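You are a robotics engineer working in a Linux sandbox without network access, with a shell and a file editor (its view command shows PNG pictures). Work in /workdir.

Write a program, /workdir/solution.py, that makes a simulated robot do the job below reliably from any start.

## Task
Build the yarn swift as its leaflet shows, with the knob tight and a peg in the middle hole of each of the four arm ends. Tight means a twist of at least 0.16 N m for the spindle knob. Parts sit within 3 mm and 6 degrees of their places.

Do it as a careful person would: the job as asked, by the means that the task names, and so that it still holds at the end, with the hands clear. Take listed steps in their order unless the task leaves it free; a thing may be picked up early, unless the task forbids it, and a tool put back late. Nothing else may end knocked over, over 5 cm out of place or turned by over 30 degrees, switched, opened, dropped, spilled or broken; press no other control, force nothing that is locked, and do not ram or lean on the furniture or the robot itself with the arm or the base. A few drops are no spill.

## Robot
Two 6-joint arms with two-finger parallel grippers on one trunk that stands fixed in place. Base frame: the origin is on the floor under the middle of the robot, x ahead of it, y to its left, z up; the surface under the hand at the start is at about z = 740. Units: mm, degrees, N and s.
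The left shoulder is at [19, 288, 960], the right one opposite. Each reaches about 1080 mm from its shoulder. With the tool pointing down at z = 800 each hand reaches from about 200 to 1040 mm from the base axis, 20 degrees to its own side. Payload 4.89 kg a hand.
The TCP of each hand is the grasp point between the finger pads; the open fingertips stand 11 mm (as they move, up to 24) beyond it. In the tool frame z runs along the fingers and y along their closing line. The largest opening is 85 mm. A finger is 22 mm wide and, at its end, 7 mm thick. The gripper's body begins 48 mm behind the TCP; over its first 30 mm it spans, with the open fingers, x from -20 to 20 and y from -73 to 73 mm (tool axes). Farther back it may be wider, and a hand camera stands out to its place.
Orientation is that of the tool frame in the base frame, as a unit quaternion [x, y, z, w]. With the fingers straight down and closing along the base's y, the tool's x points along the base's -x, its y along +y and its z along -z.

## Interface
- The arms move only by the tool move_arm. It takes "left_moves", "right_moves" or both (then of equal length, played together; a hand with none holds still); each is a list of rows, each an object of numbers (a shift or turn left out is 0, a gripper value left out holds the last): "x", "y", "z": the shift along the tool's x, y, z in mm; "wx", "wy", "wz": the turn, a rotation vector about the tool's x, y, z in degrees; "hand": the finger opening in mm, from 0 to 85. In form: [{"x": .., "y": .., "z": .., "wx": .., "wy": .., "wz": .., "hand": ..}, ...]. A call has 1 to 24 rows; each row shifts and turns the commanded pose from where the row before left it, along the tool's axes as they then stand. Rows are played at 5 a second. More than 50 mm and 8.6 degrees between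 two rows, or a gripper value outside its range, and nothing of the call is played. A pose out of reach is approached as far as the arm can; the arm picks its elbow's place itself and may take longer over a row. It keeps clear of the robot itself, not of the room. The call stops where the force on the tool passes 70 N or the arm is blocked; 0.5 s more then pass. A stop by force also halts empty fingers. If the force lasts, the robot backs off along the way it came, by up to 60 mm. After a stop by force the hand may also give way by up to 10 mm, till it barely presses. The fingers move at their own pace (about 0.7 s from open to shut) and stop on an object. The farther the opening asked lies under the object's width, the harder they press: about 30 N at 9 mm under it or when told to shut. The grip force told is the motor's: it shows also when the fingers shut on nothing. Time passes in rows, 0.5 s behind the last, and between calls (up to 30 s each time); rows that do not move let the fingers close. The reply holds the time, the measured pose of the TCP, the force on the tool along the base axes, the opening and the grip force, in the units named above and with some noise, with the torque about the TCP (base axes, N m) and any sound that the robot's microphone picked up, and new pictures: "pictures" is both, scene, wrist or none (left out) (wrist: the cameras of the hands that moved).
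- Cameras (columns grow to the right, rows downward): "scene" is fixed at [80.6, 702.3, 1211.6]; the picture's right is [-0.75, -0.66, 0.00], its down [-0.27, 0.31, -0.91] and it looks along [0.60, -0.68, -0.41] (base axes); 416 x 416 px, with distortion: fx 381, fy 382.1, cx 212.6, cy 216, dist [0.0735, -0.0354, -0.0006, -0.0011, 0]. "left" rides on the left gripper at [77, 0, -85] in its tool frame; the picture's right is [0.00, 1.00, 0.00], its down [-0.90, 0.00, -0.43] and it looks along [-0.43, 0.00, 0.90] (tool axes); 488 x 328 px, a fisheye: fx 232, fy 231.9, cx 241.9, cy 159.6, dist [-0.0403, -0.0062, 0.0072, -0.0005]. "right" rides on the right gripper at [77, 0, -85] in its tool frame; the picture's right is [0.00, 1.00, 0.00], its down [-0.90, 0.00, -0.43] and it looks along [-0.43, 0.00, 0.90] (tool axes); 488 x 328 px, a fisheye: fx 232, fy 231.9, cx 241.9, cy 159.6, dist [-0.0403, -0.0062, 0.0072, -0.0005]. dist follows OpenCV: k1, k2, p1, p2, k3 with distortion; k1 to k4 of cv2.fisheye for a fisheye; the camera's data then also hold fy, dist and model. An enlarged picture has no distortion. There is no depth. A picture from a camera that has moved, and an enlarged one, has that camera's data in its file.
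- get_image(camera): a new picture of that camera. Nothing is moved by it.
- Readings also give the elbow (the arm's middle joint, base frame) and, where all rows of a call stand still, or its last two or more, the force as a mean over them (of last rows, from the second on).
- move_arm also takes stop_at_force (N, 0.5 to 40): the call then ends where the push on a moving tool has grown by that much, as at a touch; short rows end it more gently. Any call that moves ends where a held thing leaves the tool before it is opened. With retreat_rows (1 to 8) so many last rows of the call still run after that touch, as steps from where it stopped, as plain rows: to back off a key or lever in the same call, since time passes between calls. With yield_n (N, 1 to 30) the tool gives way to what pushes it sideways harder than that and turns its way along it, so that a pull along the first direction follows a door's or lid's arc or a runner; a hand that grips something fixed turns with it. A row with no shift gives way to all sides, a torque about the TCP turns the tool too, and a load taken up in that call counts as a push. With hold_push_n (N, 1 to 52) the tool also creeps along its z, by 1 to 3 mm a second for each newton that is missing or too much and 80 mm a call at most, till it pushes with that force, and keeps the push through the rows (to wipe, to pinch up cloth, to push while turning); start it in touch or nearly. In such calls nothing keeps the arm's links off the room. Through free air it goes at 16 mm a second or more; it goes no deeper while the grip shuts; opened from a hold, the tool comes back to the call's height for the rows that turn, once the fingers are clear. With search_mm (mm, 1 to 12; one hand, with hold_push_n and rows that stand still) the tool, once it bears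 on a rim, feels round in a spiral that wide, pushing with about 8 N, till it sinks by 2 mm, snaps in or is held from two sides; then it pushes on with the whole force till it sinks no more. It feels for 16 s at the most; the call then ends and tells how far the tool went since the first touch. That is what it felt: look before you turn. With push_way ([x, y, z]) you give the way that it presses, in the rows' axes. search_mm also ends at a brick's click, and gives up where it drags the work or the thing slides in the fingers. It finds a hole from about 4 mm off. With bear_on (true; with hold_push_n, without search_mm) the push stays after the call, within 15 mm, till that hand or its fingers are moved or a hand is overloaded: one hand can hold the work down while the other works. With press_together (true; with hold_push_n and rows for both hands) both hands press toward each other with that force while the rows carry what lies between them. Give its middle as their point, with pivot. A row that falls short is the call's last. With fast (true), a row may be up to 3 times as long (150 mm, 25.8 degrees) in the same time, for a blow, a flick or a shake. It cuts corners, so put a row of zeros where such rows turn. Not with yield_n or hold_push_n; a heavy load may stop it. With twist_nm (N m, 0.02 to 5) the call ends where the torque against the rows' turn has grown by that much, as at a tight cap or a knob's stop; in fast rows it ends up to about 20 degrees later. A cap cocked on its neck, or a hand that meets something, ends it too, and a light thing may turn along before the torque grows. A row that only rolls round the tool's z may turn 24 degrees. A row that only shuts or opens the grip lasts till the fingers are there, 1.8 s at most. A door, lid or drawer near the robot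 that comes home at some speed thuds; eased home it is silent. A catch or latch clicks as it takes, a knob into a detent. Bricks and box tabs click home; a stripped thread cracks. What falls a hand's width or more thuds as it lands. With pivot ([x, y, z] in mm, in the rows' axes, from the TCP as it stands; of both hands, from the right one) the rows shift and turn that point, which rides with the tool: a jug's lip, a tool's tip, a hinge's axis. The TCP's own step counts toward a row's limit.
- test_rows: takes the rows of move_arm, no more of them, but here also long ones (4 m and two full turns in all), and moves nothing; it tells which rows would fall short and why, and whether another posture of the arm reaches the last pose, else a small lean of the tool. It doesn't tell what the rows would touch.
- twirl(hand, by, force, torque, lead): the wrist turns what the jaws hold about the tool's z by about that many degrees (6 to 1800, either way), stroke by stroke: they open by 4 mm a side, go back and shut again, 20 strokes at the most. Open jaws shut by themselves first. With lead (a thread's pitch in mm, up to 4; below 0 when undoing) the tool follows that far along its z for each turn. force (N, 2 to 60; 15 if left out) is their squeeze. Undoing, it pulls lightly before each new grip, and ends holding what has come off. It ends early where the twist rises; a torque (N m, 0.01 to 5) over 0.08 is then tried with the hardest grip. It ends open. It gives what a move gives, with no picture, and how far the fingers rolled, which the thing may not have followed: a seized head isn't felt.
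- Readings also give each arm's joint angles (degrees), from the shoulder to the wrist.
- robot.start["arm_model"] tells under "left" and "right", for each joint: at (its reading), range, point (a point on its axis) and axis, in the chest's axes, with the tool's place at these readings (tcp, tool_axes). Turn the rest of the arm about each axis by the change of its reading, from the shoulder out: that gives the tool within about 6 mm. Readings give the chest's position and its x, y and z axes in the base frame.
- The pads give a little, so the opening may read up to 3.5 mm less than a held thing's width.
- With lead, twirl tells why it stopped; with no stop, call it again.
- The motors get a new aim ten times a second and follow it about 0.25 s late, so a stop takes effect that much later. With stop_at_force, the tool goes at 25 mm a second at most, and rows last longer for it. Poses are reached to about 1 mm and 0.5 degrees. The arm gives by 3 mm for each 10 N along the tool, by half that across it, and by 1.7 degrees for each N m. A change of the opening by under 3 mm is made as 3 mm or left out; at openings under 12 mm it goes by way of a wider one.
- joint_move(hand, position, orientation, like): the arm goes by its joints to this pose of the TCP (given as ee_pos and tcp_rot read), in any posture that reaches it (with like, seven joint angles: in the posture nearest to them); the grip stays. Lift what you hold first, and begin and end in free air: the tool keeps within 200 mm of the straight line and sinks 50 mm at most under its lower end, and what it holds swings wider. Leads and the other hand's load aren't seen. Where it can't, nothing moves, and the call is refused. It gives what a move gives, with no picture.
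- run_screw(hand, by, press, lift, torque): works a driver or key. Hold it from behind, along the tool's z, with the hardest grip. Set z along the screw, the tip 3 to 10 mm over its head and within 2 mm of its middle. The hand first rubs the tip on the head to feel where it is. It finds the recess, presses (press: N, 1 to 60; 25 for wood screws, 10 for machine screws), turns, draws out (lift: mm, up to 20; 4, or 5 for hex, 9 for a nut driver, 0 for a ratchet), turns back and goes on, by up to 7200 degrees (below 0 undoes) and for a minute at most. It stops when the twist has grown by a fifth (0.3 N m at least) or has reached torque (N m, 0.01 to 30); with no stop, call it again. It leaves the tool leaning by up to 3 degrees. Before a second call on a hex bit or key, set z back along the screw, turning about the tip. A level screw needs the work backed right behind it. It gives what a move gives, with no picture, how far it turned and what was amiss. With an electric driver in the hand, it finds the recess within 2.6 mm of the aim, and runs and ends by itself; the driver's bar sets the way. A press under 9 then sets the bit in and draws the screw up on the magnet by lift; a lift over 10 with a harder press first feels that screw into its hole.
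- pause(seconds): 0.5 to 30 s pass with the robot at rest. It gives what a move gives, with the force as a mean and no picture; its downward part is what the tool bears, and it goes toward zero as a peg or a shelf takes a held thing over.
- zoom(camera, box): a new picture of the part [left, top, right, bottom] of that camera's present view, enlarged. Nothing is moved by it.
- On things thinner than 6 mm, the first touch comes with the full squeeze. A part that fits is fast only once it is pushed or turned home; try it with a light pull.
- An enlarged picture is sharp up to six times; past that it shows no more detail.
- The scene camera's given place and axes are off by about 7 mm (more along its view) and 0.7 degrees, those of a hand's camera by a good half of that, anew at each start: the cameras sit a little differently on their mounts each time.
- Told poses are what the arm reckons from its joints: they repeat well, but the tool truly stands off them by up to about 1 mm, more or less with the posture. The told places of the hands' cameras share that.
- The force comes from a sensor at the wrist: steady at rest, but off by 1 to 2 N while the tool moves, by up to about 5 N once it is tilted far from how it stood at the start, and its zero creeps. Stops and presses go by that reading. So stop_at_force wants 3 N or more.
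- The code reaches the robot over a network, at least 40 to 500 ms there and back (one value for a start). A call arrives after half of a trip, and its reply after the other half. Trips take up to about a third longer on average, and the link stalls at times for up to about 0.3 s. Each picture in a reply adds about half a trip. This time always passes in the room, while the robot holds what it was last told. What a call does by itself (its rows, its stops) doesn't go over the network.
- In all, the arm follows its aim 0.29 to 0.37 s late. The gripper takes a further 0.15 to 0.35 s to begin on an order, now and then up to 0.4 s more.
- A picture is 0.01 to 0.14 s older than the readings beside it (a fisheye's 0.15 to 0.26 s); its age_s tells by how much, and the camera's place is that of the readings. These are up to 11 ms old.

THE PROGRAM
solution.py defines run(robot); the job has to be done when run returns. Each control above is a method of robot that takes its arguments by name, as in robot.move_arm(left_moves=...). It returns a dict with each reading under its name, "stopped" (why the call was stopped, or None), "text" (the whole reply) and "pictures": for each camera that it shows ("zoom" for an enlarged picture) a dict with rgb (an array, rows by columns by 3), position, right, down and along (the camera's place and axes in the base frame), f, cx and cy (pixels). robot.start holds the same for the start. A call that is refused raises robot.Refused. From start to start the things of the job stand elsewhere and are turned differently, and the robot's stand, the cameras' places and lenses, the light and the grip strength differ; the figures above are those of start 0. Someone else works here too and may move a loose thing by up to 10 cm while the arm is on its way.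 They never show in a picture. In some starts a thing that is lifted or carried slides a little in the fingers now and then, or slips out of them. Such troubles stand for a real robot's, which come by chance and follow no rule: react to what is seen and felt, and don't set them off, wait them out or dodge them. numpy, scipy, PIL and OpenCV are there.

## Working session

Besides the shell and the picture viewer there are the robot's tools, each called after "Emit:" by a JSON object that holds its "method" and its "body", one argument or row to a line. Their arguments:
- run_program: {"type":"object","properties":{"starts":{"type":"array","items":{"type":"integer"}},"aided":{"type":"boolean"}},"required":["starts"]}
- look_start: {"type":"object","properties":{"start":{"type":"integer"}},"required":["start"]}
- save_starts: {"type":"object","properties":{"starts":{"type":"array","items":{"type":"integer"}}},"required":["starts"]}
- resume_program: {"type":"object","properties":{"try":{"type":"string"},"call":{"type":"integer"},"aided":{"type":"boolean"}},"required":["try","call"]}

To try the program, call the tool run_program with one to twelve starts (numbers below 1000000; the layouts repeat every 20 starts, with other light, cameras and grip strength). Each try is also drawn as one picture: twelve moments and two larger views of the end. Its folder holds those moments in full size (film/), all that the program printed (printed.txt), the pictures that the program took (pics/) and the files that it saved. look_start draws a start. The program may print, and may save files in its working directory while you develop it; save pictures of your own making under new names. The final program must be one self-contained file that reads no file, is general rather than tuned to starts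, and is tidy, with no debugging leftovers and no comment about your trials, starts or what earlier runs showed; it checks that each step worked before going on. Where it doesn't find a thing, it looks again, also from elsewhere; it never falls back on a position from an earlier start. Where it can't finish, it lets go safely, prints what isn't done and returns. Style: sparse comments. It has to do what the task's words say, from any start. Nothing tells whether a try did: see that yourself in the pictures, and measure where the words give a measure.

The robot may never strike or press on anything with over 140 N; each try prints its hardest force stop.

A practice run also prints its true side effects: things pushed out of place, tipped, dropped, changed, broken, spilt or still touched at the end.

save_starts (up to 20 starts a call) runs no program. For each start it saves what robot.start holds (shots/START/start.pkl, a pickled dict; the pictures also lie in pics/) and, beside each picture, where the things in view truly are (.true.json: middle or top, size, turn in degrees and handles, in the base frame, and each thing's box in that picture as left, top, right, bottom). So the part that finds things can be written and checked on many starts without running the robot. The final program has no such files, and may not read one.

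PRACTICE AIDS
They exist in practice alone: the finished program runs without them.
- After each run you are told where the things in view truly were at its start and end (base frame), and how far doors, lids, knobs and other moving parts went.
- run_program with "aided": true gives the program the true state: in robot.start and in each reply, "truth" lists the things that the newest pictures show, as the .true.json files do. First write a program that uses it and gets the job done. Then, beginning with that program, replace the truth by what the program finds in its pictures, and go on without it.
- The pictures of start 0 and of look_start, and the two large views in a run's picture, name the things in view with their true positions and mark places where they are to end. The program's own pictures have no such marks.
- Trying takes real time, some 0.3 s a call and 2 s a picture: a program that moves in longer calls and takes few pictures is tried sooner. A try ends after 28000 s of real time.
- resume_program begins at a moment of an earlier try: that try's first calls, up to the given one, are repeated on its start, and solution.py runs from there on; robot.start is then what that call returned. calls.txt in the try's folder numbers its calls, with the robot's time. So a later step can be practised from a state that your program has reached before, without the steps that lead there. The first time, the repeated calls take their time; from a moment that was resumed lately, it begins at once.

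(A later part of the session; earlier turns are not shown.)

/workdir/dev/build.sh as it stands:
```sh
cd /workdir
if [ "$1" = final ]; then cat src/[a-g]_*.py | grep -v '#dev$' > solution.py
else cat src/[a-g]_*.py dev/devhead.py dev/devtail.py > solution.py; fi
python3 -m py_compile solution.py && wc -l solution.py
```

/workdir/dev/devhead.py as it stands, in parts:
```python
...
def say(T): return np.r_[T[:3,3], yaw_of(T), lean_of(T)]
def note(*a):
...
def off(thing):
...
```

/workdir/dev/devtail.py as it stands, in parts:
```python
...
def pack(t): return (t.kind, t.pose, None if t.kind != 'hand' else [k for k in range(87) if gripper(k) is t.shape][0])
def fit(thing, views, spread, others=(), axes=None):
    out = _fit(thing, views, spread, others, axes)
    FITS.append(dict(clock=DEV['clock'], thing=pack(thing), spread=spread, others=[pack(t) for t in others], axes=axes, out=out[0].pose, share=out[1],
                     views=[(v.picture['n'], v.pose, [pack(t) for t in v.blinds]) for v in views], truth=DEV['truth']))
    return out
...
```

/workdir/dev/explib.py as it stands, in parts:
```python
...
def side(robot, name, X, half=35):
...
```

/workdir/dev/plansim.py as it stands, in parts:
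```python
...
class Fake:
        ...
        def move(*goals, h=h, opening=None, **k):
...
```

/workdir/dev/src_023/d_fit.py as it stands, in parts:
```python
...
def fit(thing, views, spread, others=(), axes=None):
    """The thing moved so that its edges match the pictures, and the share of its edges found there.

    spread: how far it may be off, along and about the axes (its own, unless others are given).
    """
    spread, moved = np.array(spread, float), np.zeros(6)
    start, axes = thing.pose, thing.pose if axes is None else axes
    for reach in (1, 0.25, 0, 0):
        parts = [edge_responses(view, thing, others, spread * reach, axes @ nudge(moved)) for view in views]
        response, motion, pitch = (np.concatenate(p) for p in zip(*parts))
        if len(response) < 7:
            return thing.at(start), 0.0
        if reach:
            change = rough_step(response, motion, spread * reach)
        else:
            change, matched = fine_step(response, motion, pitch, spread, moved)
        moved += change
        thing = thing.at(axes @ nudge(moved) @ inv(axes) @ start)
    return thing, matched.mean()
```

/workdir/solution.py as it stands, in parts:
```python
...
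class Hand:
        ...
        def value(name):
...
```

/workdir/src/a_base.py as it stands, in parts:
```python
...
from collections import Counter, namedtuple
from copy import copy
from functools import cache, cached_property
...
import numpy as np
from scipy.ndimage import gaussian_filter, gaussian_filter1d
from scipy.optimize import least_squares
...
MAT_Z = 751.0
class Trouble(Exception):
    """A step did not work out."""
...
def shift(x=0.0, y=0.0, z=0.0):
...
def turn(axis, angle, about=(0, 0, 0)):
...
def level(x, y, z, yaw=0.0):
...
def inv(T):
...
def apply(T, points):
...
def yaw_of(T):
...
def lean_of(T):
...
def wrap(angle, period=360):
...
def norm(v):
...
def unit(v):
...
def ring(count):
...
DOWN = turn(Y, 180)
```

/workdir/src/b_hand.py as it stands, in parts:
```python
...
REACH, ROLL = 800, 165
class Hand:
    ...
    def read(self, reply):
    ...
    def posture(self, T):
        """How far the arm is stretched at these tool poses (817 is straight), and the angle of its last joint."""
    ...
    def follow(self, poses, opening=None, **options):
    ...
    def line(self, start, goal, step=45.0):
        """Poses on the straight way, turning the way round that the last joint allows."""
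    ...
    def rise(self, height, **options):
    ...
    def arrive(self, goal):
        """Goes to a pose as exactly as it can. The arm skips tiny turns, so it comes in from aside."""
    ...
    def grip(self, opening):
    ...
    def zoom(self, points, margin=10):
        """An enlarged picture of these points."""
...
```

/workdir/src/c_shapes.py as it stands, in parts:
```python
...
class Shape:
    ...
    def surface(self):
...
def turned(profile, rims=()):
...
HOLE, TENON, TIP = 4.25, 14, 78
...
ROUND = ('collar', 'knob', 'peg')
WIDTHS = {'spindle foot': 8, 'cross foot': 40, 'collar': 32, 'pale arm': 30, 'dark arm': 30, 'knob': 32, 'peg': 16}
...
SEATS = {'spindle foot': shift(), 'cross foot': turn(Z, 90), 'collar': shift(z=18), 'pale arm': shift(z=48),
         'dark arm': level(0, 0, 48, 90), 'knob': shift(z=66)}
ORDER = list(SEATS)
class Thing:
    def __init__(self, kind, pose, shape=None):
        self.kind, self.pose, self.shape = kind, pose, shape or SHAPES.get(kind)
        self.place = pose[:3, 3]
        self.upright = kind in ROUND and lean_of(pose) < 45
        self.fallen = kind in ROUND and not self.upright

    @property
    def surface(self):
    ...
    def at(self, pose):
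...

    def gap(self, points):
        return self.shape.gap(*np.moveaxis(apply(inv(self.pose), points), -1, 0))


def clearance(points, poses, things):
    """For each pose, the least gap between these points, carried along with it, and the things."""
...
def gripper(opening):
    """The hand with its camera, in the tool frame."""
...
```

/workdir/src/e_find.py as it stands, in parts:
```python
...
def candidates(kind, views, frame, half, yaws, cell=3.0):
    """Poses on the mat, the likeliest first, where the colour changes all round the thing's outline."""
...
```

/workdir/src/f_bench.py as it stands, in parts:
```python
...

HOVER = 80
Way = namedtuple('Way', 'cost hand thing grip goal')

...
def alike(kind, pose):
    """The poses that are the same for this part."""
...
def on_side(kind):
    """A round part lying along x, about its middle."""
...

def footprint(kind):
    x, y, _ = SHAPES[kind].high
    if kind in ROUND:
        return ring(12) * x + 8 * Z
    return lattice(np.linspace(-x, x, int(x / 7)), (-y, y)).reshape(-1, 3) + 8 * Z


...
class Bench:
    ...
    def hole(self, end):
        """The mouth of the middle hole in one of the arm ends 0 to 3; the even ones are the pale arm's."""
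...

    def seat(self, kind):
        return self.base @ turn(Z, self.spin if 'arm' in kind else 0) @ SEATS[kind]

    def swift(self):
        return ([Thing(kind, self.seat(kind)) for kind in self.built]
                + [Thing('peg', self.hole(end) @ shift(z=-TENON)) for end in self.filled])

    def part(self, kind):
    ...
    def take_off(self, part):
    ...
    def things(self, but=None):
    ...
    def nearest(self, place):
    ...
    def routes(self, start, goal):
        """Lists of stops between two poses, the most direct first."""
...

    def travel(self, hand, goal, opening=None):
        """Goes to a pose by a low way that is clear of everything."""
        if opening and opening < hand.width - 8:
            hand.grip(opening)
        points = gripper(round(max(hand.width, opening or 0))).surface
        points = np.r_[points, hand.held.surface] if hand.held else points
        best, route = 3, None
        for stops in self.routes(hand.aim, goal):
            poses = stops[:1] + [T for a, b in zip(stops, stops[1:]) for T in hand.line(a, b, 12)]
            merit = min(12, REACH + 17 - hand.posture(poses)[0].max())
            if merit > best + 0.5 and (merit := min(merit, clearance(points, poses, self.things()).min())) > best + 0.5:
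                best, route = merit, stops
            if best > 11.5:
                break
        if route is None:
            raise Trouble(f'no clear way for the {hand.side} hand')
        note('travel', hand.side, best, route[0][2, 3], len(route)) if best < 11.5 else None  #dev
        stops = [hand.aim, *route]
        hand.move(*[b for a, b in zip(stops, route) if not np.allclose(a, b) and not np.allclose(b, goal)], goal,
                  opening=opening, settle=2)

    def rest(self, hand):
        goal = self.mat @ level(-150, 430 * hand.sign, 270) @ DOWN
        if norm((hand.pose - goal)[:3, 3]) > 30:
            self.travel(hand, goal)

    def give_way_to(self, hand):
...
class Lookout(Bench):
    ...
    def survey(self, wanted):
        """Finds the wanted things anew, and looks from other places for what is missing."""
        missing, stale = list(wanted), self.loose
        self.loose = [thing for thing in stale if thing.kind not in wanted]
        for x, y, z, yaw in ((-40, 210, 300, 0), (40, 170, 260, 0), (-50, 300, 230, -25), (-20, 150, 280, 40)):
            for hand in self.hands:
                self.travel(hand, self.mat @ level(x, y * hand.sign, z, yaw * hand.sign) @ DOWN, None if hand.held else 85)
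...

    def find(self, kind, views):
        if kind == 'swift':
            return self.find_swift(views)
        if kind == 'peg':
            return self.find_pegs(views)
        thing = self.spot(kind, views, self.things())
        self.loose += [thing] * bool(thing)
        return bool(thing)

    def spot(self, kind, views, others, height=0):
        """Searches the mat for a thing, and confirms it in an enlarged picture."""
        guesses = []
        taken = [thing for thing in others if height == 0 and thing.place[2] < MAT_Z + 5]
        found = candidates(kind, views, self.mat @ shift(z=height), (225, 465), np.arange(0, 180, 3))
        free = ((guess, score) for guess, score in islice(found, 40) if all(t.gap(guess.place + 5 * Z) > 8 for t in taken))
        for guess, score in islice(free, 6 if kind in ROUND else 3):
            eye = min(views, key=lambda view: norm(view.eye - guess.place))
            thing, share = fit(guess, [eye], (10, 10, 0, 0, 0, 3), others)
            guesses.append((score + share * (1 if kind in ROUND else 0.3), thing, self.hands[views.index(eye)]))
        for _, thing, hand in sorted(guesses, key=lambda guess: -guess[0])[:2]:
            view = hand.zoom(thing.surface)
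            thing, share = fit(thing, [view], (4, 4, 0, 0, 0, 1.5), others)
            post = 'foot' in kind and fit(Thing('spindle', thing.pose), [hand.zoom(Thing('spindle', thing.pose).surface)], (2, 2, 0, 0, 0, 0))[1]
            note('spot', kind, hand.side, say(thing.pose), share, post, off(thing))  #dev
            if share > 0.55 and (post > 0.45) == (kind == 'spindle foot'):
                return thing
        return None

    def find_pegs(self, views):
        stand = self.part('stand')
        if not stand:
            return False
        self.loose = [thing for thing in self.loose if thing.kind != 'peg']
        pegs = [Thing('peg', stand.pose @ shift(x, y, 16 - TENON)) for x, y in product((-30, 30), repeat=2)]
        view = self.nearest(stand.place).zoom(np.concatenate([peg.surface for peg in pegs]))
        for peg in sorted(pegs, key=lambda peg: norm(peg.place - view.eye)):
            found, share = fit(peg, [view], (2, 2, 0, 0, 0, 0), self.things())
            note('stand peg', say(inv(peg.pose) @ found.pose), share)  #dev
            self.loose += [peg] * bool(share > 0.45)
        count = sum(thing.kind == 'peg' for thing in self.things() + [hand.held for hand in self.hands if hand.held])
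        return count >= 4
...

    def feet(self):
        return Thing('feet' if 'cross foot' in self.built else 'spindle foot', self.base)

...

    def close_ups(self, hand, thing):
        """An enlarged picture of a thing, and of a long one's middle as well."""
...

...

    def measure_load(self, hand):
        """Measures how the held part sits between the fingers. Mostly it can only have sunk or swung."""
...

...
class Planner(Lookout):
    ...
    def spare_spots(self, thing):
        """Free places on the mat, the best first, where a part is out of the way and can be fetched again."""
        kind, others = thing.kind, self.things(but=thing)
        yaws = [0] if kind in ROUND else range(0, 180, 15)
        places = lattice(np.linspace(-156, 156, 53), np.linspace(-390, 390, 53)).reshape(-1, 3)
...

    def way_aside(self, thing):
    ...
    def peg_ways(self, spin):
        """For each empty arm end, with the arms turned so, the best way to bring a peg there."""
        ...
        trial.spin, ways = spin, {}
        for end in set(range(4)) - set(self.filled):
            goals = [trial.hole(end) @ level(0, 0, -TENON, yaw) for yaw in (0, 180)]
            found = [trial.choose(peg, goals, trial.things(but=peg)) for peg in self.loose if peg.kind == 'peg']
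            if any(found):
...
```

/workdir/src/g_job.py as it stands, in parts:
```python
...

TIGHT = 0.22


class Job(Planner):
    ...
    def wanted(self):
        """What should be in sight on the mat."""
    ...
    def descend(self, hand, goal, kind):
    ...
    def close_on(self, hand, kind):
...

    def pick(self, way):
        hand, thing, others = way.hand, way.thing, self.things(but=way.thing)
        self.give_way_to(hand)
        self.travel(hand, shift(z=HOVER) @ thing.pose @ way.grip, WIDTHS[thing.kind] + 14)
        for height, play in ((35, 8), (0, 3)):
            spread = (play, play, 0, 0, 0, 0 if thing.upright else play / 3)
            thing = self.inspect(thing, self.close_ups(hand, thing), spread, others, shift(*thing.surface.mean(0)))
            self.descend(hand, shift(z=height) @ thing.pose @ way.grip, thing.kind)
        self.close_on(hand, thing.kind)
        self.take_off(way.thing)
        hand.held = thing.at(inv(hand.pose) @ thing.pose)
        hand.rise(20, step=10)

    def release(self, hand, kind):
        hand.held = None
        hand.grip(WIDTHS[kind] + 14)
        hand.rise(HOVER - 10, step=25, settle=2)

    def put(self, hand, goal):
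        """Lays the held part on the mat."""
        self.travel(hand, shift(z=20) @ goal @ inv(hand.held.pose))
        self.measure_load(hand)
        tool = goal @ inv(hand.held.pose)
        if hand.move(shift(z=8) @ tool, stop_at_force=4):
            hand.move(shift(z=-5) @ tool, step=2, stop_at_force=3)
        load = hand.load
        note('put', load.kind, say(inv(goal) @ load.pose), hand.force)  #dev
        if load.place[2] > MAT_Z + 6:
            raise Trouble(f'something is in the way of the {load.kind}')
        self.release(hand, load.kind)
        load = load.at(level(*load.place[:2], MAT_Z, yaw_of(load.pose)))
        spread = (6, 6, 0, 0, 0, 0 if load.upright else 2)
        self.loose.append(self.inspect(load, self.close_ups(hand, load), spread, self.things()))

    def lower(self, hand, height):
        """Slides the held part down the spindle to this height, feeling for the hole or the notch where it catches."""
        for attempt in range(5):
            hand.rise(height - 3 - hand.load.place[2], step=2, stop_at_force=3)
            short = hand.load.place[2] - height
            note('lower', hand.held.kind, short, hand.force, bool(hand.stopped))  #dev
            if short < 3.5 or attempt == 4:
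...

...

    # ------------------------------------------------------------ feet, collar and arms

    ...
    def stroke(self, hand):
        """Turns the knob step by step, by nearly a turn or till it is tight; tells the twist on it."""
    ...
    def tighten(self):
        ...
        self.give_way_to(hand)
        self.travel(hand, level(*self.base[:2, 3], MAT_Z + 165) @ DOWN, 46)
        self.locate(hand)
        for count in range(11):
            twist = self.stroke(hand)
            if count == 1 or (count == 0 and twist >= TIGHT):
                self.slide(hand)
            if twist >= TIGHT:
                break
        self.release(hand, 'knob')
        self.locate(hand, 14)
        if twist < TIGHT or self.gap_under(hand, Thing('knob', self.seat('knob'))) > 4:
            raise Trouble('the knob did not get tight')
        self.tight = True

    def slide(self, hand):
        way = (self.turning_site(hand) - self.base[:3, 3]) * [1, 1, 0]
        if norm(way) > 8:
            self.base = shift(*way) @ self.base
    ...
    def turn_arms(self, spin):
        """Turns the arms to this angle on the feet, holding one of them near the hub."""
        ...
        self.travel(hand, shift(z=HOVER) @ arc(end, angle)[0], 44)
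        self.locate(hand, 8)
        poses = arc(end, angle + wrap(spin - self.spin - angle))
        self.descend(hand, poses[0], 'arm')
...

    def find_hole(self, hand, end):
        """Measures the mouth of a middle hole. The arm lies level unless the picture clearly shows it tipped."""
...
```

```bash
cd /workdir && cp -r src dev/src_025 && python3 - <<'EOF'
import re
def sub(path, old, new, count=1):
    s = open(path).read()
    assert s.count(old) >= 1, (path, old[:60])
    assert count != 1 or s.count(old) == 1, (path, old[:60], s.count(old))
    open(path, 'w').write(s.replace(old, new))
def block(path, start, end, new):
    s = open(path).read()
    i = s.index(start); j = s.index(end, i + 1) if end else len(s)
    open(path, 'w').write(s[:i] + new + s[j:])

# ---- fit
sub('src/a_base.py', "from scipy.ndimage", "from scipy.linalg import eigvalsh\nfrom scipy.ndimage")
sub('src/d_fit.py', "def fit(thing,", '''def share_found(matched, motion):
    """The share of the edges that was found. Edges of each direction have to be among them."""
    ways = unit(motion[:, :2])
    weakest = eigvalsh(ways[matched].T @ ways[matched], ways.T @ ways + np.eye(2))[0]
    return min(matched.mean(), weakest + 0.1)


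def fit(thing,''')
sub('src/d_fit.py', "    return thing, matched.mean()", "    return thing, share_found(matched, motion)\n\n\ndef best_fit(things, *arguments):\n    return max((fit(thing, *arguments) for thing in things), key=lambda found: found[1])")

# ---- things
sub('src/c_shapes.py', '''    def gap(self, points):
        return self.shape.gap(*np.moveaxis''', '''    def play(self, mm):
        """The spread and the axes for a fit, if it may have slid by so much on what it lies on."""
        if self.kind in ROUND:
            spread = (mm, mm, 0, 0, 0, 0 if self.upright else 60 * mm / self.shape.high[2])
            return spread, shift(*apply(self.pose, self.shape.high * Z / 2))
        propped = mm / 2 * (lean_of(self.pose) > 0.1)
        return (mm, mm, propped, propped, propped / 2, mm / 3), self.pose

    def gap(self, points):
        return self.shape.gap(*np.moveaxis''')

s = open('src/d_fit.py').read()
s = s.replace("def fit(thing, views, spread, others=(), axes=None):", "def fit(thing, views, spread, axes=None, others=()):")
open('src/d_fit.py', 'w').write(s)
EOF
grep -n "fit(\|inspect(" src/*.py dev/devtail.py | cut -c1-190
```

```text
src/d_fit.py:77:def fit(thing, views, spread, axes=None, others=()):
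src/d_fit.py:98:def best_fit(things, *arguments):
src/d_fit.py:99:    return max((fit(thing, *arguments) for thing in things), key=lambda found: found[1])
src/e_find.py:53:        seen, _ = fit(arm, [view], (12, 12, 6, 0, 0, 2))
src/e_find.py:55:            rim, share = fit(Thing('hole', seen.pose @ shift(*hole)), [view], (1, 1, 8, 0, 0, 0))
src/f_bench.py:186:            thing, share = fit(guess, [eye], (10, 10, 0, 0, 0, 3), others)
src/f_bench.py:190:            thing, share = fit(thing, [view], (4, 4, 0, 0, 0, 1.5), others)
src/f_bench.py:191:            post = 'foot' in kind and fit(Thing('spindle', thing.pose), [hand.zoom(Thing('spindle', thing.pose).surface)], (2, 2, 0, 0, 0, 0))[1]
src/f_bench.py:205:            found, share = fit(peg, [view], (2, 2, 0, 0, 0, 0), self.things())
src/f_bench.py:219:            tries = [fit(feet.at(level(*top.place[:2], MAT_Z, yaw)), [view], (3, 3, 0, 0, 0, 4), [top, *others]) for yaw in range(0, 90, 6)]
src/f_bench.py:245:    def inspect(self, thing, views, spread, others, axes=None, least=0.5):
src/f_bench.py:247:        found, share = fit(thing, views, spread, others, axes)
src/f_bench.py:258:            found = self.inspect(arms, views, (5, 5, 1, 1, 1, play), [t for t in self.things() if 'arm' not in t.kind])
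src/f_bench.py:264:        found = self.inspect(self.feet(), views, spread, [t for t in self.things() if 'foot' not in t.kind], least=0.35)
src/f_bench.py:275:        found, share = fit(load, views, (0, 0.7, 5, 0.7, 5, 0.7), [], pads)
src/f_bench.py:278:            again, better = fit(load, views, (10, 1, 15, 1, 20, 3), [], pads)
src/g_job.py:36:            thing = self.inspect(thing, self.close_ups(hand, thing), spread, others, shift(*thing.surface.mean(0)))
src/g_job.py:62:        self.loose.append(self.inspect(load, self.close_ups(hand, load), spread, self.things()))
src/g_job.py:104:        return self.inspect(thing, self.close_ups(hand, thing), spread, others, least=0.4).place[2] - thing.place[2]
src/g_job.py:225:        found = self.inspect(arm, views, (4, 4, 0, 0.5, 5, 6), others)
src/g_job.py:227:            found = self.inspect(arm.at(level(*found.place, yaw_of(found.pose))), views, (2, 2, 0, 0, 0, 0.7), others)
src/g_job.py:264:        found = self.inspect(peg, self.close_ups(hand, peg), (0.5, 0.5, 14, 2, 2, 0), self.swift())
dev/devtail.py:6:def fit(thing, views, spread, others=(), axes=None):
dev/devtail.py:7:    out = _fit(thing, views, spread, others, axes)
```

```bash
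cd /workdir && diff -r dev/src_025 src | head -80
```

```text
diff -r dev/src_025/a_base.py src/a_base.py
8a9
> from scipy.linalg import eigvalsh
diff -r dev/src_025/c_shapes.py src/c_shapes.py
148a149,156
>     def play(self, mm):
>         """The spread and the axes for a fit, if it may have slid by so much on what it lies on."""
>         if self.kind in ROUND:
>             spread = (mm, mm, 0, 0, 0, 0 if self.upright else 60 * mm / self.shape.high[2])
>             return spread, shift(*apply(self.pose, self.shape.high * Z / 2))
>         propped = mm / 2 * (lean_of(self.pose) > 0.1)
>         return (mm, mm, propped, propped, propped / 2, mm / 3), self.pose
> 
diff -r dev/src_025/d_fit.py src/d_fit.py
70c70,77
< def fit(thing, views, spread, others=(), axes=None):
---
> def share_found(matched, motion):
>     """The share of the edges that was found. Edges of each direction have to be among them."""
>     ways = unit(motion[:, :2])
>     weakest = eigvalsh(ways[matched].T @ ways[matched], ways.T @ ways + np.eye(2))[0]
>     return min(matched.mean(), weakest + 0.1)
> 
> 
> def fit(thing, views, spread, axes=None, others=()):
88c95,99
<     return thing, matched.mean()
---
>     return thing, share_found(matched, motion)
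> 
> 
> def best_fit(things, *arguments):
>     return max((fit(thing, *arguments) for thing in things), key=lambda found: found[1])
```

```bash
cd /workdir && cat > dev/ed.py <<'EOF'
def sub(path, old, new, count=1):
    path = '/workdir/' + path; s = open(path).read()
    assert s.count(old) == count, (path, old[:70], s.count(old))
    open(path, 'w').write(s.replace(old, new))
def block(path, start, end, new):
    path = '/workdir/' + path; s = open(path).read()
    assert s.count(start) == 1, (path, start, s.count(start))
    i = s.index(start); j = s.index(end, i + 1) if end else len(s)
    open(path, 'w').write(s[:i] + new + s[j:])
EOF
python3 - <<'EOF'
exec(open('/workdir/dev/ed.py').read())
sub('src/a_base.py', "from copy import copy", "from contextlib import suppress\nfrom copy import copy")
sub('src/d_fit.py', "def fit(thing, views, spread, axes=None, others=()):", "def fit(thing, views, spread, others=(), axes=None):")
sub('src/d_fit.py', "    start, axes = thing.pose, thing.pose if axes is None else axes\n", "    start, axes = thing.pose, thing.axes if axes is None else axes\n")
block('src/d_fit.py', "def best_fit(", None, '''def best_of(fits):
    return max(fits, key=lambda found: found[1])
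''')
block('src/c_shapes.py', "    def play(self, mm):", "    def gap(self, points):", '''    def play(self, mm):
        """The spread for a fit, if it may have slid by so much. A bar that is not on the mat may have tipped, too."""
        if self.kind in ROUND:
            return mm, mm, 0, 0, 0, self.fallen * 60 * mm / self.shape.high[2]
        tip = mm / 2 * (self.place[2] > MAT_Z + 1)
        return mm, mm, tip, tip, tip, mm / 3

''')
sub('src/c_shapes.py', "        self.fallen = kind in ROUND and not self.upright\n", "        self.fallen = kind in ROUND and not self.upright\n        self.axes = shift(*apply(pose, self.shape.high * Z / 2)) if self.fallen else pose\n")

sub('src/f_bench.py', "HOVER = 80\n", "HOVER, LIFT = 80, 34\n")
sub('src/f_bench.py', '''def footprint(kind):''', '''def dropped(guess):
    """How a part that was dropped may lie at this place: on its side, or with an end propped up."""
    kind, pose = guess.kind, guess.pose
    if kind in ROUND:
        return [guess.at(pose @ turn(Z, yaw) @ on_side(kind)) for yaw in range(0, 360, 180 if kind == 'peg' else 20)]
    return [guess.at(pose @ shift(z=12) @ turn(Y, lean)) for lean in (-4, 4)]


def footprint(kind):''')
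sub('src/f_bench.py', '''    def seat(self, kind):''', '''    def stand_places(self):
        return [self.part('stand').pose @ shift(x, y, 16 - TENON) for x, y in product((-30, 30), repeat=2)]

    def seat(self, kind):''')
block('src/f_bench.py', "    def travel(self, hand, goal, opening=None):", "    def rest(self, hand):", '''    def route(self, hand, goal, opening=None):
        """A low way to a pose that is clear of everything: its margin, and its stops or None."""
        points = gripper(round(max(hand.width, opening or 0))).surface
        points = np.r_[points, hand.held.surface] if hand.held else points
        best, route = 3, None
        for stops in self.routes(hand.aim, goal):
            poses = stops[:1] + [T for a, b in zip(stops, stops[1:]) for T in hand.line(a, b, 12)]
            merit = min(12, REACH + 17 - hand.posture(poses)[0].max())
            if merit > best + 0.5 and (merit := min(merit, clearance(points, poses, self.things()).min())) > best + 0.5:
                best, route = merit, stops
            if best > 11.5:
                break
        return best, route

    def travel(self, hand, goal, opening=None):
        if opening and opening < hand.width - 8:
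            hand.grip(opening)
        margin, route = self.route(hand, goal, opening)
        if route is None:
            raise Trouble(f'no clear way for the {hand.side} hand')
        note('travel', hand.side, margin, route[0][2, 3], len(route)) if margin < 11.5 else None  #dev
        stops = [b for a, b in zip([hand.aim, *route], route) if not np.allclose(a, b) and not np.allclose(b, goal)]
        hand.move(*stops, goal, opening=opening, settle=2)

''')
sub('src/f_bench.py', '''        missing, stale = list(wanted), self.loose
        self.loose = [thing for thing in stale if thing.kind not in wanted]
''', '''        missing = list(wanted)
        self.loose = [thing for thing in self.loose if thing.kind not in wanted]
''')
block('src/f_bench.py', "    def find(self, kind, views):", "    def feet(self):", '''    def find(self, kind, views):
        if kind == 'swift':
            return self.find_swift(views)
        if kind == 'peg':
            return self.find_pegs(views)
        if self.built and [kind] == ORDER[len(self.built):][:1] and self.find_on_spindle(self.nearest(self.base[:3, 3]), kind):
            return True
        thing = self.spot(kind, views, self.things())
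        self.loose += [thing] * bool(thing)
        return bool(thing)

    def spot(self, kind, views, others, height=0):
        """Searches the mat for a thing, and confirms it in an enlarged picture."""
        guesses = []
        taken = [thing for thing in others if height == 0 and thing.place[2] < MAT_Z + 5]
        found = candidates(kind, views, self.mat @ shift(z=height), (225, 465), np.arange(0, 180, 3))
        free = ((guess, score) for guess, score in islice(found, 40) if all(t.gap(guess.place + 5 * Z) > 8 for t in taken))
        for guess, score in islice(free, 6 if kind in ROUND else 3):
            eye = min(views, key=lambda view: norm(view.eye - guess.place))
            thing, share = fit(guess, [eye], (10, 10, 0, 0, 0, 3), others)
            guesses.append((score + share * (1 if kind in ROUND else 0.3), guess, thing, self.hands[views.index(eye)]))
        for _, guess, thing, hand in sorted(guesses, key=lambda guess: -guess[0])[:3]:
            view = hand.zoom(dropped(guess)[0].surface if kind == 'peg' else thing.surface)
            thing, share = fit(thing, [view], thing.play(4), others)
            if share < 0.8 and kind in WIDTHS and height == 0:
                awry, better = best_of(fit(t, [view], t.play(12), others) for t in dropped(guess))
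                note('awry', kind, say(awry.pose), better, off(awry))  #dev
                if better > max(share + 0.1, 0.6):
                    thing, share = awry, better
            note('spot', kind, hand.side, say(thing.pose), share, off(thing))  #dev
            if share > 0.55 and ('foot' not in kind or self.sees(hand, Thing('spindle', thing.pose), 2) == (kind == 'spindle foot')):
                return thing
        return None

    def sees(self, hand, thing, mm, tip=0):
        share = fit(thing, [hand.zoom(thing.surface)], (mm, mm, 2 * tip, tip, tip, 0), self.things(but=thing))[1]
        note('sees', thing.kind, share)  #dev
        return share > 0.42

    def find_on_spindle(self, hand, kind):
        """Looks for the next part on the spindle. Seated, it counts as built; caught higher up, as loose."""
        seat, others = self.seat(kind), self.things()
        guesses = [Thing(kind, shift(z=height) @ seat) for height in (4, max(60 - SEATS[kind][2, 3], 8))]
        views = self.close_ups(hand, guesses[0])
        found, share = best_of(fit(t, views, (1.5, 1.5, 9, 1.5, 1.5, 0 if t.upright else 4), others) for t in guesses)
        note('on spindle', kind, say(inv(seat) @ found.pose), share, off(found))  #dev
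        if share < 0.5:
            return False
        if found.place[2] < seat[2, 3] + (12 if kind == 'knob' else 4):
            self.built.append(kind)
        else:
            self.loose.append(found)
        return True

    def find_pegs(self, views):
        """Pegs stand in their stand or in the arms, unless one has fallen."""
        def missing():
            return 4 - sum(thing.kind == 'peg' for thing in self.things() + [hand.held for hand in self.hands if hand.held])

        if not self.part('stand'):
            return False
        self.loose = [thing for thing in self.loose if thing.kind != 'peg']
        hand = self.nearest(self.part('stand').place)
        for pose in sorted(self.stand_places(), key=lambda T: norm((T - hand.pose @ hand.camera)[:3, 3])):
            if missing() and self.sees(hand, Thing('peg', pose), 2):
                self.loose.append(Thing('peg', pose))
        for end in self.empty() if 'knob' in self.built else ():
            if missing() and self.sees(self.nearest(self.hole(end)[:3, 3]), self.peg_in(end), 4, 3):
                self.filled.append(end)
        while missing() and (peg := self.spot('peg', views, self.things())):
            self.loose.append(peg)
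        return not missing()

    def find_swift(self, views):
        feet, arms = self.feet(), self.arms()
        others = self.loose + [Thing('behind', self.mat)]
        found = top = self.spot((arms or feet).kind, views, others, 48 if arms else 0)
        if not top:
            return False
        if arms:
            view = self.nearest(top.place).zoom(apply(shift(*top.place), ring(8) * 130 - 40 * Z))
            tries = [feet.at(level(*top.place[:2], MAT_Z, yaw)) for yaw in range(0, 90, 6)]
            found, share = best_of(fit(thing, [view], (2, 2, 0, 0, 0, 4), [top, *others]) for thing in tries)
            note('feet', say(found.pose), share, off(found))  #dev
            if share < 0.35:
                return False
        before = yaw_of(self.base)
        self.base = level(*top.place[:2], MAT_Z, before + wrap(yaw_of(found.pose) - before, 90 if feet.kind == 'feet' else 180))
        if arms:
            self.spin = wrap(self.spin + wrap(yaw_of(top.pose) - yaw_of(self.arms().pose), 90 if top.kind == 'arms' else 180))
        return True

''')
sub('src/f_bench.py', '''    def swift(self):
        return ([Thing(kind, self.seat(kind)) for kind in self.built]
                + [Thing('peg', self.hole(end) @ shift(z=-TENON)) for end in self.filled])
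''', '''    def peg_in(self, end):
        return Thing('peg', self.hole(end) @ shift(z=-TENON))

    def empty(self):
        return [end for end in range(4) if end not in self.filled]

    def swift(self):
        return [Thing(kind, self.seat(kind)) for kind in self.built] + [self.peg_in(end) for end in self.filled]
''')
block('src/f_bench.py', "    def close_ups(self, hand, thing):", "    def measure_load(self, hand):", '''    def close_ups(self, hand, thing, middle=0):
        """An enlarged picture of a thing, and of a long one's middle as well."""
        points, out = thing.surface, norm(thing.shape.surface[:, :2] - [middle, 0])
        return [hand.zoom(points[out < radius]) for radius in ((140,) if thing.kind in ROUND else (140, 36))]

    def look_twice(self, hand, goal, thing, middle=0):
        """Goes to a pose by way of one beside it, where the load hides less, with close-ups from both."""
        sides = [goal @ shift(y=y) for y in (-45, 45)]
        beside = max(sides, key=lambda T: self.route(hand, T)[0] - norm((T - hand.aim)[:3, 3]) / 200)
        views = []
        for stop in (beside, goal):
            self.travel(hand, stop)
            views += self.close_ups(hand, thing, middle)
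        return views

    def inspect(self, thing, views, spread, others, least=0.5):
        """Measures a thing where it is expected."""
        found, share = fit(thing, views, spread, others)
        note('see', thing.kind, say(inv(thing.pose) @ found.pose), share, off(found))  #dev
        if share < least:
            raise Trouble(f'the {thing.kind} is not where it should be')
        return found

    def top(self):
        return self.arms() or self.feet()

    def locate(self, views, play=4):
        """Measures where the swift stands and how its arms are turned."""
        if arms := self.arms():
            tip = 3 if self.filled else 1
            found = self.inspect(arms, views, (5, 5, 1, tip, tip, play), [t for t in self.things() if 'arm' not in t.kind])
            self.follow_arm(arms, found)
        spread = (0.3, 0.3, 1, 0, 0, play) if arms else (6, 6, 0.5, 0, 0, play)
        found = self.inspect(self.feet(), views, spread, [t for t in self.things() if 'foot' not in t.kind], 0.3 if arms else 0.5)
        self.spin = wrap(self.spin - wrap(yaw_of(found.pose) - yaw_of(self.base))) if arms else 0.0
        self.base = level(*found.place[:2], MAT_Z, yaw_of(found.pose))

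    def follow_arm(self, expected, found):
        self.spin = wrap(self.spin + wrap(yaw_of(found.pose) - yaw_of(expected.pose)))
        self.base = shift(*(found.place - expected.place)[:2]) @ self.base

''')
sub('src/f_bench.py', '''        """Free places on the mat, the best first, where a part is out of the way and can be fetched again."""
        kind, others = thing.kind, self.things(but=thing)
''', '''        """Free places, the best first, where a part is out of the way and can be fetched again."""
        kind, others = thing.kind, self.things(but=thing)
        if kind == 'peg':
            yield from (T for T in self.stand_places() if all(norm(other.place - T[:3, 3]) > 15 for other in others))
            return
''')
sub('src/f_bench.py', "        for end in set(range(4)) - set(self.filled):", "        for end in self.empty():")
sub('src/f_bench.py', "for peg in self.loose if peg.kind == 'peg']", "for peg in self.loose if peg.kind == 'peg' and peg.upright]")

block('src/g_job.py', "    def pick(self, way):", "    # ------------------------------------------------------------ feet, collar and arms", '''    def pick(self, way):
        hand, thing, others = way.hand, way.thing, self.things(but=way.thing)
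        self.give_way_to(hand)
        self.travel(hand, shift(z=HOVER) @ thing.pose @ way.grip, WIDTHS[thing.kind] + 14)
        for height, play in ((35, 8), (0, 3)):
            thing = self.inspect(thing, self.close_ups(hand, thing), thing.play(play), others)
            self.descend(hand, shift(z=height) @ thing.pose @ way.grip, thing.kind)
        self.close_on(hand, thing.kind)
        self.take_off(way.thing)
        hand.held = thing.at(inv(hand.pose) @ thing.pose)
        on_spindle = self.built and norm((thing.pose - self.base)[:2, 3]) < 8
        hand.rise(MAT_Z + TIP + 14 - thing.place[2] if on_spindle else LIFT, step=12)

    def release(self, hand, kind):
        hand.held = None
        hand.grip(WIDTHS[kind] + 14)
        hand.rise(HOVER - 10, step=25, settle=2)

    def put(self, hand, goal):
        """Lays the held part on the mat, or stands a peg in its stand."""
        self.travel(hand, shift(z=LIFT) @ goal @ inv(hand.held.pose))
        self.measure_load(hand)
        tool = goal @ inv(hand.held.pose)
        if hand.held.kind == 'peg':
            hand.arrive(shift(z=TENON + 5) @ tool)
            self.lower(hand, goal[2, 3])
        elif hand.move(shift(z=8) @ tool, stop_at_force=4):
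            hand.move(shift(z=-5) @ tool, step=2, stop_at_force=3)
        load = hand.load
        note('put', load.kind, say(inv(goal) @ load.pose), hand.force)  #dev
        if load.place[2] > goal[2, 3] + 6:
            raise Trouble(f'something is in the way of the {load.kind}')
        self.release(hand, load.kind)
        load = load.at(level(*load.place[:2], goal[2, 3], yaw_of(load.pose)))
        self.loose.append(self.inspect(load, self.close_ups(hand, load), load.play(6), self.things()))

    def lower(self, hand, height):
        """Slides the held part down to this height, feeling for the hole or the notch where it catches."""
        for attempt in range(5):
            hand.rise(height - 3 - hand.load.place[2], step=2, stop_at_force=3)
            short = hand.load.place[2] - height
            note('lower', hand.held.kind, short, hand.force, bool(hand.stopped))  #dev
            if short < 3.5 or attempt == 4:
                return short < 3.5
            push = {'hold_push_n': 3, 'push_way': (-hand.aim[2, :3]).tolist()}
            if short < 12 and (hand.held.kind, attempt % 2) in (('cross foot', 0), ('cross foot', 1), ('dark arm', 1)):
                hand.follow([turn(Z, angle, hand.load.place) @ hand.aim for angle in (1, 2, 1, 0, -1, -2, -1, 0)], **push)
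            else:
                hand.follow([hand.aim] * 2, search_mm=2 + attempt // 2, **push)
            note('felt', hand.load.place[2] - height, hand.force)  #dev

    def stack(self, hand, goal):
        """Sets the held part on the spindle."""
        kind = hand.held.kind
        facing, above = inv(self.seat(kind)) @ goal, TIP - SEATS[kind][2, 3]
        for _ in range(3):
            self.locate(self.look_twice(hand, shift(z=above + 14) @ goal @ inv(hand.held.pose), self.top()))
            seen = self.measure_load(hand)
            goal = self.seat(kind) @ facing
            tool = goal @ inv(hand.held.pose)
            if not seen or clearance(gripper(WIDTHS[kind] + 14).surface, [tool], self.swift())[0] < 1.5:
                raise Trouble(f'the {kind} has slid too far in the fingers')
            hand.arrive(shift(z=above + 5) @ tool)
            down = self.lower(hand, goal[2, 3] + (6 if kind == 'knob' else 0))
            if hand.load.place[2] < MAT_Z + TIP - 6:
                # the feet may have been dragged along
                self.base = shift(*(hand.load.pose - goal)[:2, 3]) @ self.base
                note('dragged', (hand.load.pose - goal)[:2, 3])  #dev
            if down:
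                break
            hand.rise(MAT_Z + TIP + 14 - hand.load.place[2], step=10, settle=2)
        else:
            raise Trouble(f'the {kind} would not go on the spindle')
        self.release(hand, kind)
        self.find_on_spindle(hand, kind)
        if kind not in self.built:
            raise Trouble(f'the {kind} is not seated')

''')
block('src/g_job.py', "        self.travel(hand, level(*self.base[:2, 3], MAT_Z + 165) @ DOWN, 46)", "    def slide(self, hand):", '''        self.travel(hand, level(*self.base[:2, 3], MAT_Z + 165) @ DOWN, 46)
        self.locate(self.close_ups(hand, self.top()))
        for count in range(11):
            twist = self.stroke(hand)
            if count == 1 or (count == 0 and twist >= TIGHT):
                self.slide(hand)
            if twist >= TIGHT:
                break
        self.release(hand, 'knob')
        views = self.close_ups(hand, self.top())
        self.locate(views, 14)
        knob = Thing('knob', self.seat('knob'))
        if twist < TIGHT or self.inspect(knob, views, (0.7, 0.7, 12, 0, 0, 0), [self.top()]).place[2] > knob.place[2] + 3:
            raise Trouble('the knob did not get tight')
        self.tight = True

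''')
sub('src/g_job.py', "        self.locate(hand, 8)\n", "        self.locate(self.close_ups(hand, self.top()), 8)\n", 2)
block('src/g_job.py', "    def find_hole(self, hand, end):", None, '''    def find_hole(self, hand, end, hover):
        """Goes over a middle hole and measures its mouth; the arms may hang to one side."""
        arm = Thing('dark arm' if end % 2 else 'pale arm', self.hole(end) @ shift(-145, 0, -16))
        views = self.look_twice(hand, hover, arm, 145)
        tip = 3.5 if self.filled else 1
        found = self.inspect(arm, views, (4, 4, 0.5, tip, tip, 5), [t for t in self.things() if t.kind != arm.kind])
        self.follow_arm(arm, found)
        return found.pose @ shift(145, 0, 16)

    def press_peg(self, hand, mouth):
        """Pushes the held peg in and tells how deep it went. The arm tips under the least push, so the peg leans along."""
        hand.rise(MAT_Z + 41 - hand.load.place[2], step=1.5, stop_at_force=3)
        note('peg touch', apply(inv(mouth), hand.load.place), MAT_Z + 64 - hand.load.place[2], hand.force, bool(hand.stopped))  #dev
        hand.move(turn(mouth[:3, 1], 5.5, hand.load.place + 2 * Z) @ hand.aim, step=2)
        for force in (14, 22, 28):
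            hand.move(shift(*-(12 + force) * hand.load.pose[:3, 2]) @ hand.aim, step=1.5, stop_at_force=force)
            depth = MAT_Z + 64 - SAG - hand.load.place[2] - 0.35 * hand.force[2]
            note('peg push', force, depth, apply(inv(mouth), hand.load.place), hand.force, bool(hand.stopped))  #dev
            if depth > TENON - 1.5 or (depth < 5 and force > 14):
                break
        return depth

    def set_peg(self, hand, end, goal):
        facing = inv(self.hole(end)) @ goal
        for _ in range(4):
            mouth = self.find_hole(hand, end, shift(z=TENON + 20) @ self.hole(end) @ facing @ inv(hand.held.pose))
            if not self.measure_load(hand):
                raise Trouble('the peg has slid too far in the fingers')
            hold = inv(hand.held.pose)
            tool = level(*mouth[:3, 3], yaw_of(hand.load.pose)) @ hold
            hand.arrive(shift(z=5) @ tool)
            depth = self.press_peg(hand, mouth)
            hand.move(shift(z=MAT_Z + 64 - TENON - mouth[2, 3]) @ tool, step=2, settle=2)
            note('peg level', hand.force)  #dev
            self.measure_load(hand)
            if depth - max((hold @ hand.held.pose)[2, 3], 0) > TENON - 2.5:
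                break
            hand.rise(TENON + 20, step=5, settle=3)
        else:
            raise Trouble('a peg would not go into its hole')
        self.release(hand, 'peg')
        if not self.sees(hand, self.peg_in(end), 4, 3):
            raise Trouble('a peg did not stay in its hole')
        self.filled.append(end)

    def set_pegs(self):
        """Pegs are pushed in with the arms over the feet, or the swift would tip."""
        while self.empty():
            fallen = [thing for thing in self.loose if thing.fallen]
            if fallen and (way := self.way_aside(fallen[0])):
                self.pick(way)
                self.put(way.hand, way.goal)
            elif abs(wrap(self.spin, 90)) < 10 and (ways := self.peg_ways(self.spin)):
                end = min(ways, key=lambda end: ways[end].cost)
                self.pick(ways[end])
                self.set_peg(ways[end].hand, end, ways[end].goal)
            else:
                spin = max((0, 180, 90, -90), key=lambda spin: len(self.peg_ways(spin)) - spin % 180 / 200 - abs(wrap(spin - self.spin)) / 900)
                if abs(wrap(spin - self.spin)) < 10 or not self.peg_ways(spin):
                    raise Trouble('no way to bring a peg to an empty hole')
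                self.turn_arms(spin)
        if abs(wrap(self.spin, 180)) > 3:
            self.turn_arms(self.spin - wrap(self.spin, 180))

    # ------------------------------------------------------------ mishaps

    def lay_aside(self, hand):
        kind = hand.held.kind
        for spot in self.spare_spots(hand.load):
            goals = alike(kind, spot)
            tools = goals @ inv(hand.held.pose)
            stretch, roll = hand.posture(shift(z=HOVER) @ tools)
            good = (stretch < REACH + 5) & (np.abs(roll) < ROLL) & (clearance(gripper(WIDTHS[kind] + 14).surface, tools, self.things()) > 2)
            if good.any():
                self.give_way_to(hand)
                return self.put(hand, goals[np.where(good, stretch + np.abs(roll), np.inf).argmin()])
        raise Trouble(f'no free place for the {kind}')

    def set_down(self, hand):
        """The last resort: lowers the held part till it touches something, and lets go."""
        hand.rise(MAT_Z - 5 - hand.load.surface[:, 2].min(), stop_at_force=3)
        self.release(hand, hand.held.kind)

    def back_off(self, hand):
        if hand.pose[2, 3] < MAT_Z + 200:
            if not hand.held:
                hand.grip(min(max(hand.width + 10, 22), 85))
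            hand.rise(MAT_Z + 205 - hand.pose[2, 3], step=15)

    def recover(self):
        """After a mishap: hands up, a new look at everything, and a held part laid aside."""
        for hand in self.hands:
            self.back_off(hand)
        site = self.base
        if site is not None:
            self.survey(self.wanted())
        for hand in self.hands:
            if hand.held:
                self.lay_aside(hand)
        if len(self.built) == 1 and np.abs(apply(self.base, 130 * ring(2)) - apply(site, 130 * ring(2))).max() > 15:
            self.loose.append(Thing(self.built.pop(), self.base))

    def leave(self, hand):
        for step in (self.back_off, self.lay_aside, self.set_down, self.rest):
            with suppress(Trouble, self.robot.Refused):
                if self.mat is not None and (hand.held or step not in (self.lay_aside, self.set_down)):
                    step(hand)

    def work(self, steps):
        """Does the steps, starting anew after each mishap. Tells what is left."""
        mishaps = Counter()
        while steps and sum(mishaps.values()) < 20 and self.variety < 4:
            try:
                if mishaps:
                    self.recover()
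                while steps:
                    steps[0]()
                    steps.pop(0)
                    self.variety = 0
            except (Trouble, self.robot.Refused) as trouble:
                print('Mishap:', trouble)
                note('TROUBLE', trouble)  #dev
                self.variety = mishaps[str(trouble), len(self.filled)]
                mishaps[str(trouble), len(self.filled)] += 1
        for hand in sorted(self.hands, key=lambda hand: not hand.held):
            self.leave(hand)
        return steps


def run(robot):
    job = Job(robot)
    left = job.work([job.get_ready, job.build, job.tighten, job.set_pegs])
    print('Not done: ' + ', '.join(step.__name__ for step in left) if left else 'The swift is built.')
''')
sub('src/g_job.py', "TIGHT = 0.22\n", "TIGHT = 0.22  # N m\nSAG = 12.0  # how far an arm's middle hole sinks as the arms tip on the spindle\n")
EOF
sh dev/build.sh && timeout 300 python3 dev/plansim.py 2>&1 | cut -c1-150 | head -8
```

```text
1518 solution.py
0 site [ 20. -10.  45.] 1.4s PARK dark:l spin:l cros:l coll:l pale:r dark:l knob:r p2 p3 p1 spin180 p0 0.2s 
1 site [ -5.   0. 120.] 1.3s PARK dark:r spin:r cros:l coll:l pale:l dark:r knob:r p1 p2 p0 spin180 p3 0.2s 
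2 site [ 20. 100.  30.] 1.1s spin:l cros:l coll:l pale:l dark:l knob:l p2 p3 p0 p1 0.3s 
3 site [  0.   0. 125.] 1.4s PARK dark:l spin:r cros:l coll:l pale:l dark:r knob:r p1 p2 p0 p3 0.3s 
4 site [ -5. -30. 125.] 1.2s PARK dark:l spin:l cros:l coll:l pale:l dark:l knob:r p1 p2 p0 spin180 p3 0.2s 
5 site [  0. -50. 120.] 1.3s PARK dark:l spin:l cros:l coll:l pale:l dark:r knob:r p1 p2 p3 p0 0.3s 
6 site [-30.  90. 110.] 1.5s PARK pale:l spin:l cros:l coll:l pale:r dark:l knob:r p1 p2 p0 spin180 p3 0.3s travel right 9.11 1
7 site [ 40. 100. 135.] 1.0s spin:l cros:l coll:l pale:l dark:l knob:l p1 p0 p2 spin180 p3 0.2s 
```

```bash
cd /workdir && python3 - <<'EOF'
exec(open('/workdir/dev/ed.py').read())
block('src/f_bench.py', "    def sees(self, hand, thing, mm, tip=0):", "    def find_on_spindle", '''    def sees(self, hand, thing, others, tip=0):
        """Whether a slender thing stands at about this pose."""
        share = fit(thing, [hand.zoom(thing.surface)], (2 + tip, 2 + tip, 2 * tip, tip, tip, 0), others)[1]
        note('sees', thing.kind, share)  #dev
        return share > 0.42

''')
sub('src/f_bench.py', "Thing('spindle', thing.pose), 2) ==", "Thing('spindle', thing.pose), others) ==")
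sub('src/f_bench.py', "self.sees(hand, Thing('peg', pose), 2)", "self.sees(hand, Thing('peg', pose), self.things())")
sub('src/f_bench.py', "self.peg_in(end), 4, 3)", "self.peg_in(end), self.things(), 3)")
sub('src/g_job.py', "self.peg_in(end), 4, 3)", "self.peg_in(end), self.things(), 3)")
EOF
sh dev/build.sh; cat > /tmp/undef.py <<'EOF'
import ast, sys, builtins
src = open('/workdir/solution.py').read(); tree = ast.parse(src)
names = {n.id for n in ast.walk(tree) if isinstance(n, ast.Name) and isinstance(n.ctx, ast.Store)} | {n.name for n in ast.walk(tree) if isinstance(n, (ast.FunctionDef, ast.ClassDef))} | {a.arg for n in ast.walk(tree) if isinstance(n, ast.arguments) for a in n.args + n.kwonlyargs + [x for x in (n.vararg, n.kwarg) if x]} | {(a.asname or a.name).split('.')[0] for n in ast.walk(tree) if isinstance(n, (ast.Import, ast.ImportFrom)) for a in n.names} | {n.name for n in ast.walk(tree) if isinstance(n, ast.ExceptHandler)}
loads = {n.id for n in ast.walk(tree) if isinstance(n, ast.Name) and isinstance(n.ctx, ast.Load)}
print('undefined', loads - names - set(dir(builtins)))
attrs = {n.attr for n in ast.walk(tree) if isinstance(n, ast.Attribute) and isinstance(n.value, ast.Name) and n.value.id in ('self', 'hand', 'job', 'trial', 'thing') and isinstance(n.ctx, ast.Load)}
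defs = names | {n.attr for n in ast.walk(tree) if isinstance(n, ast.Attribute) and isinstance(n.ctx, ast.Store)}
print('attrs', attrs - defs)
used = loads | {n.attr for n in ast.walk(tree) if isinstance(n, ast.Attribute) and isinstance(n.ctx, ast.Load)}
print('unused', defs - used)
EOF
cp /tmp/undef.py dev/undef.py; python3 dev/undef.py
```

```text
1519 solution.py
undefined {'STATE'}
attrs {'__dict__'}
unused {None, 'sys', '_', 'onward', 'X', '__getattr__'}
```

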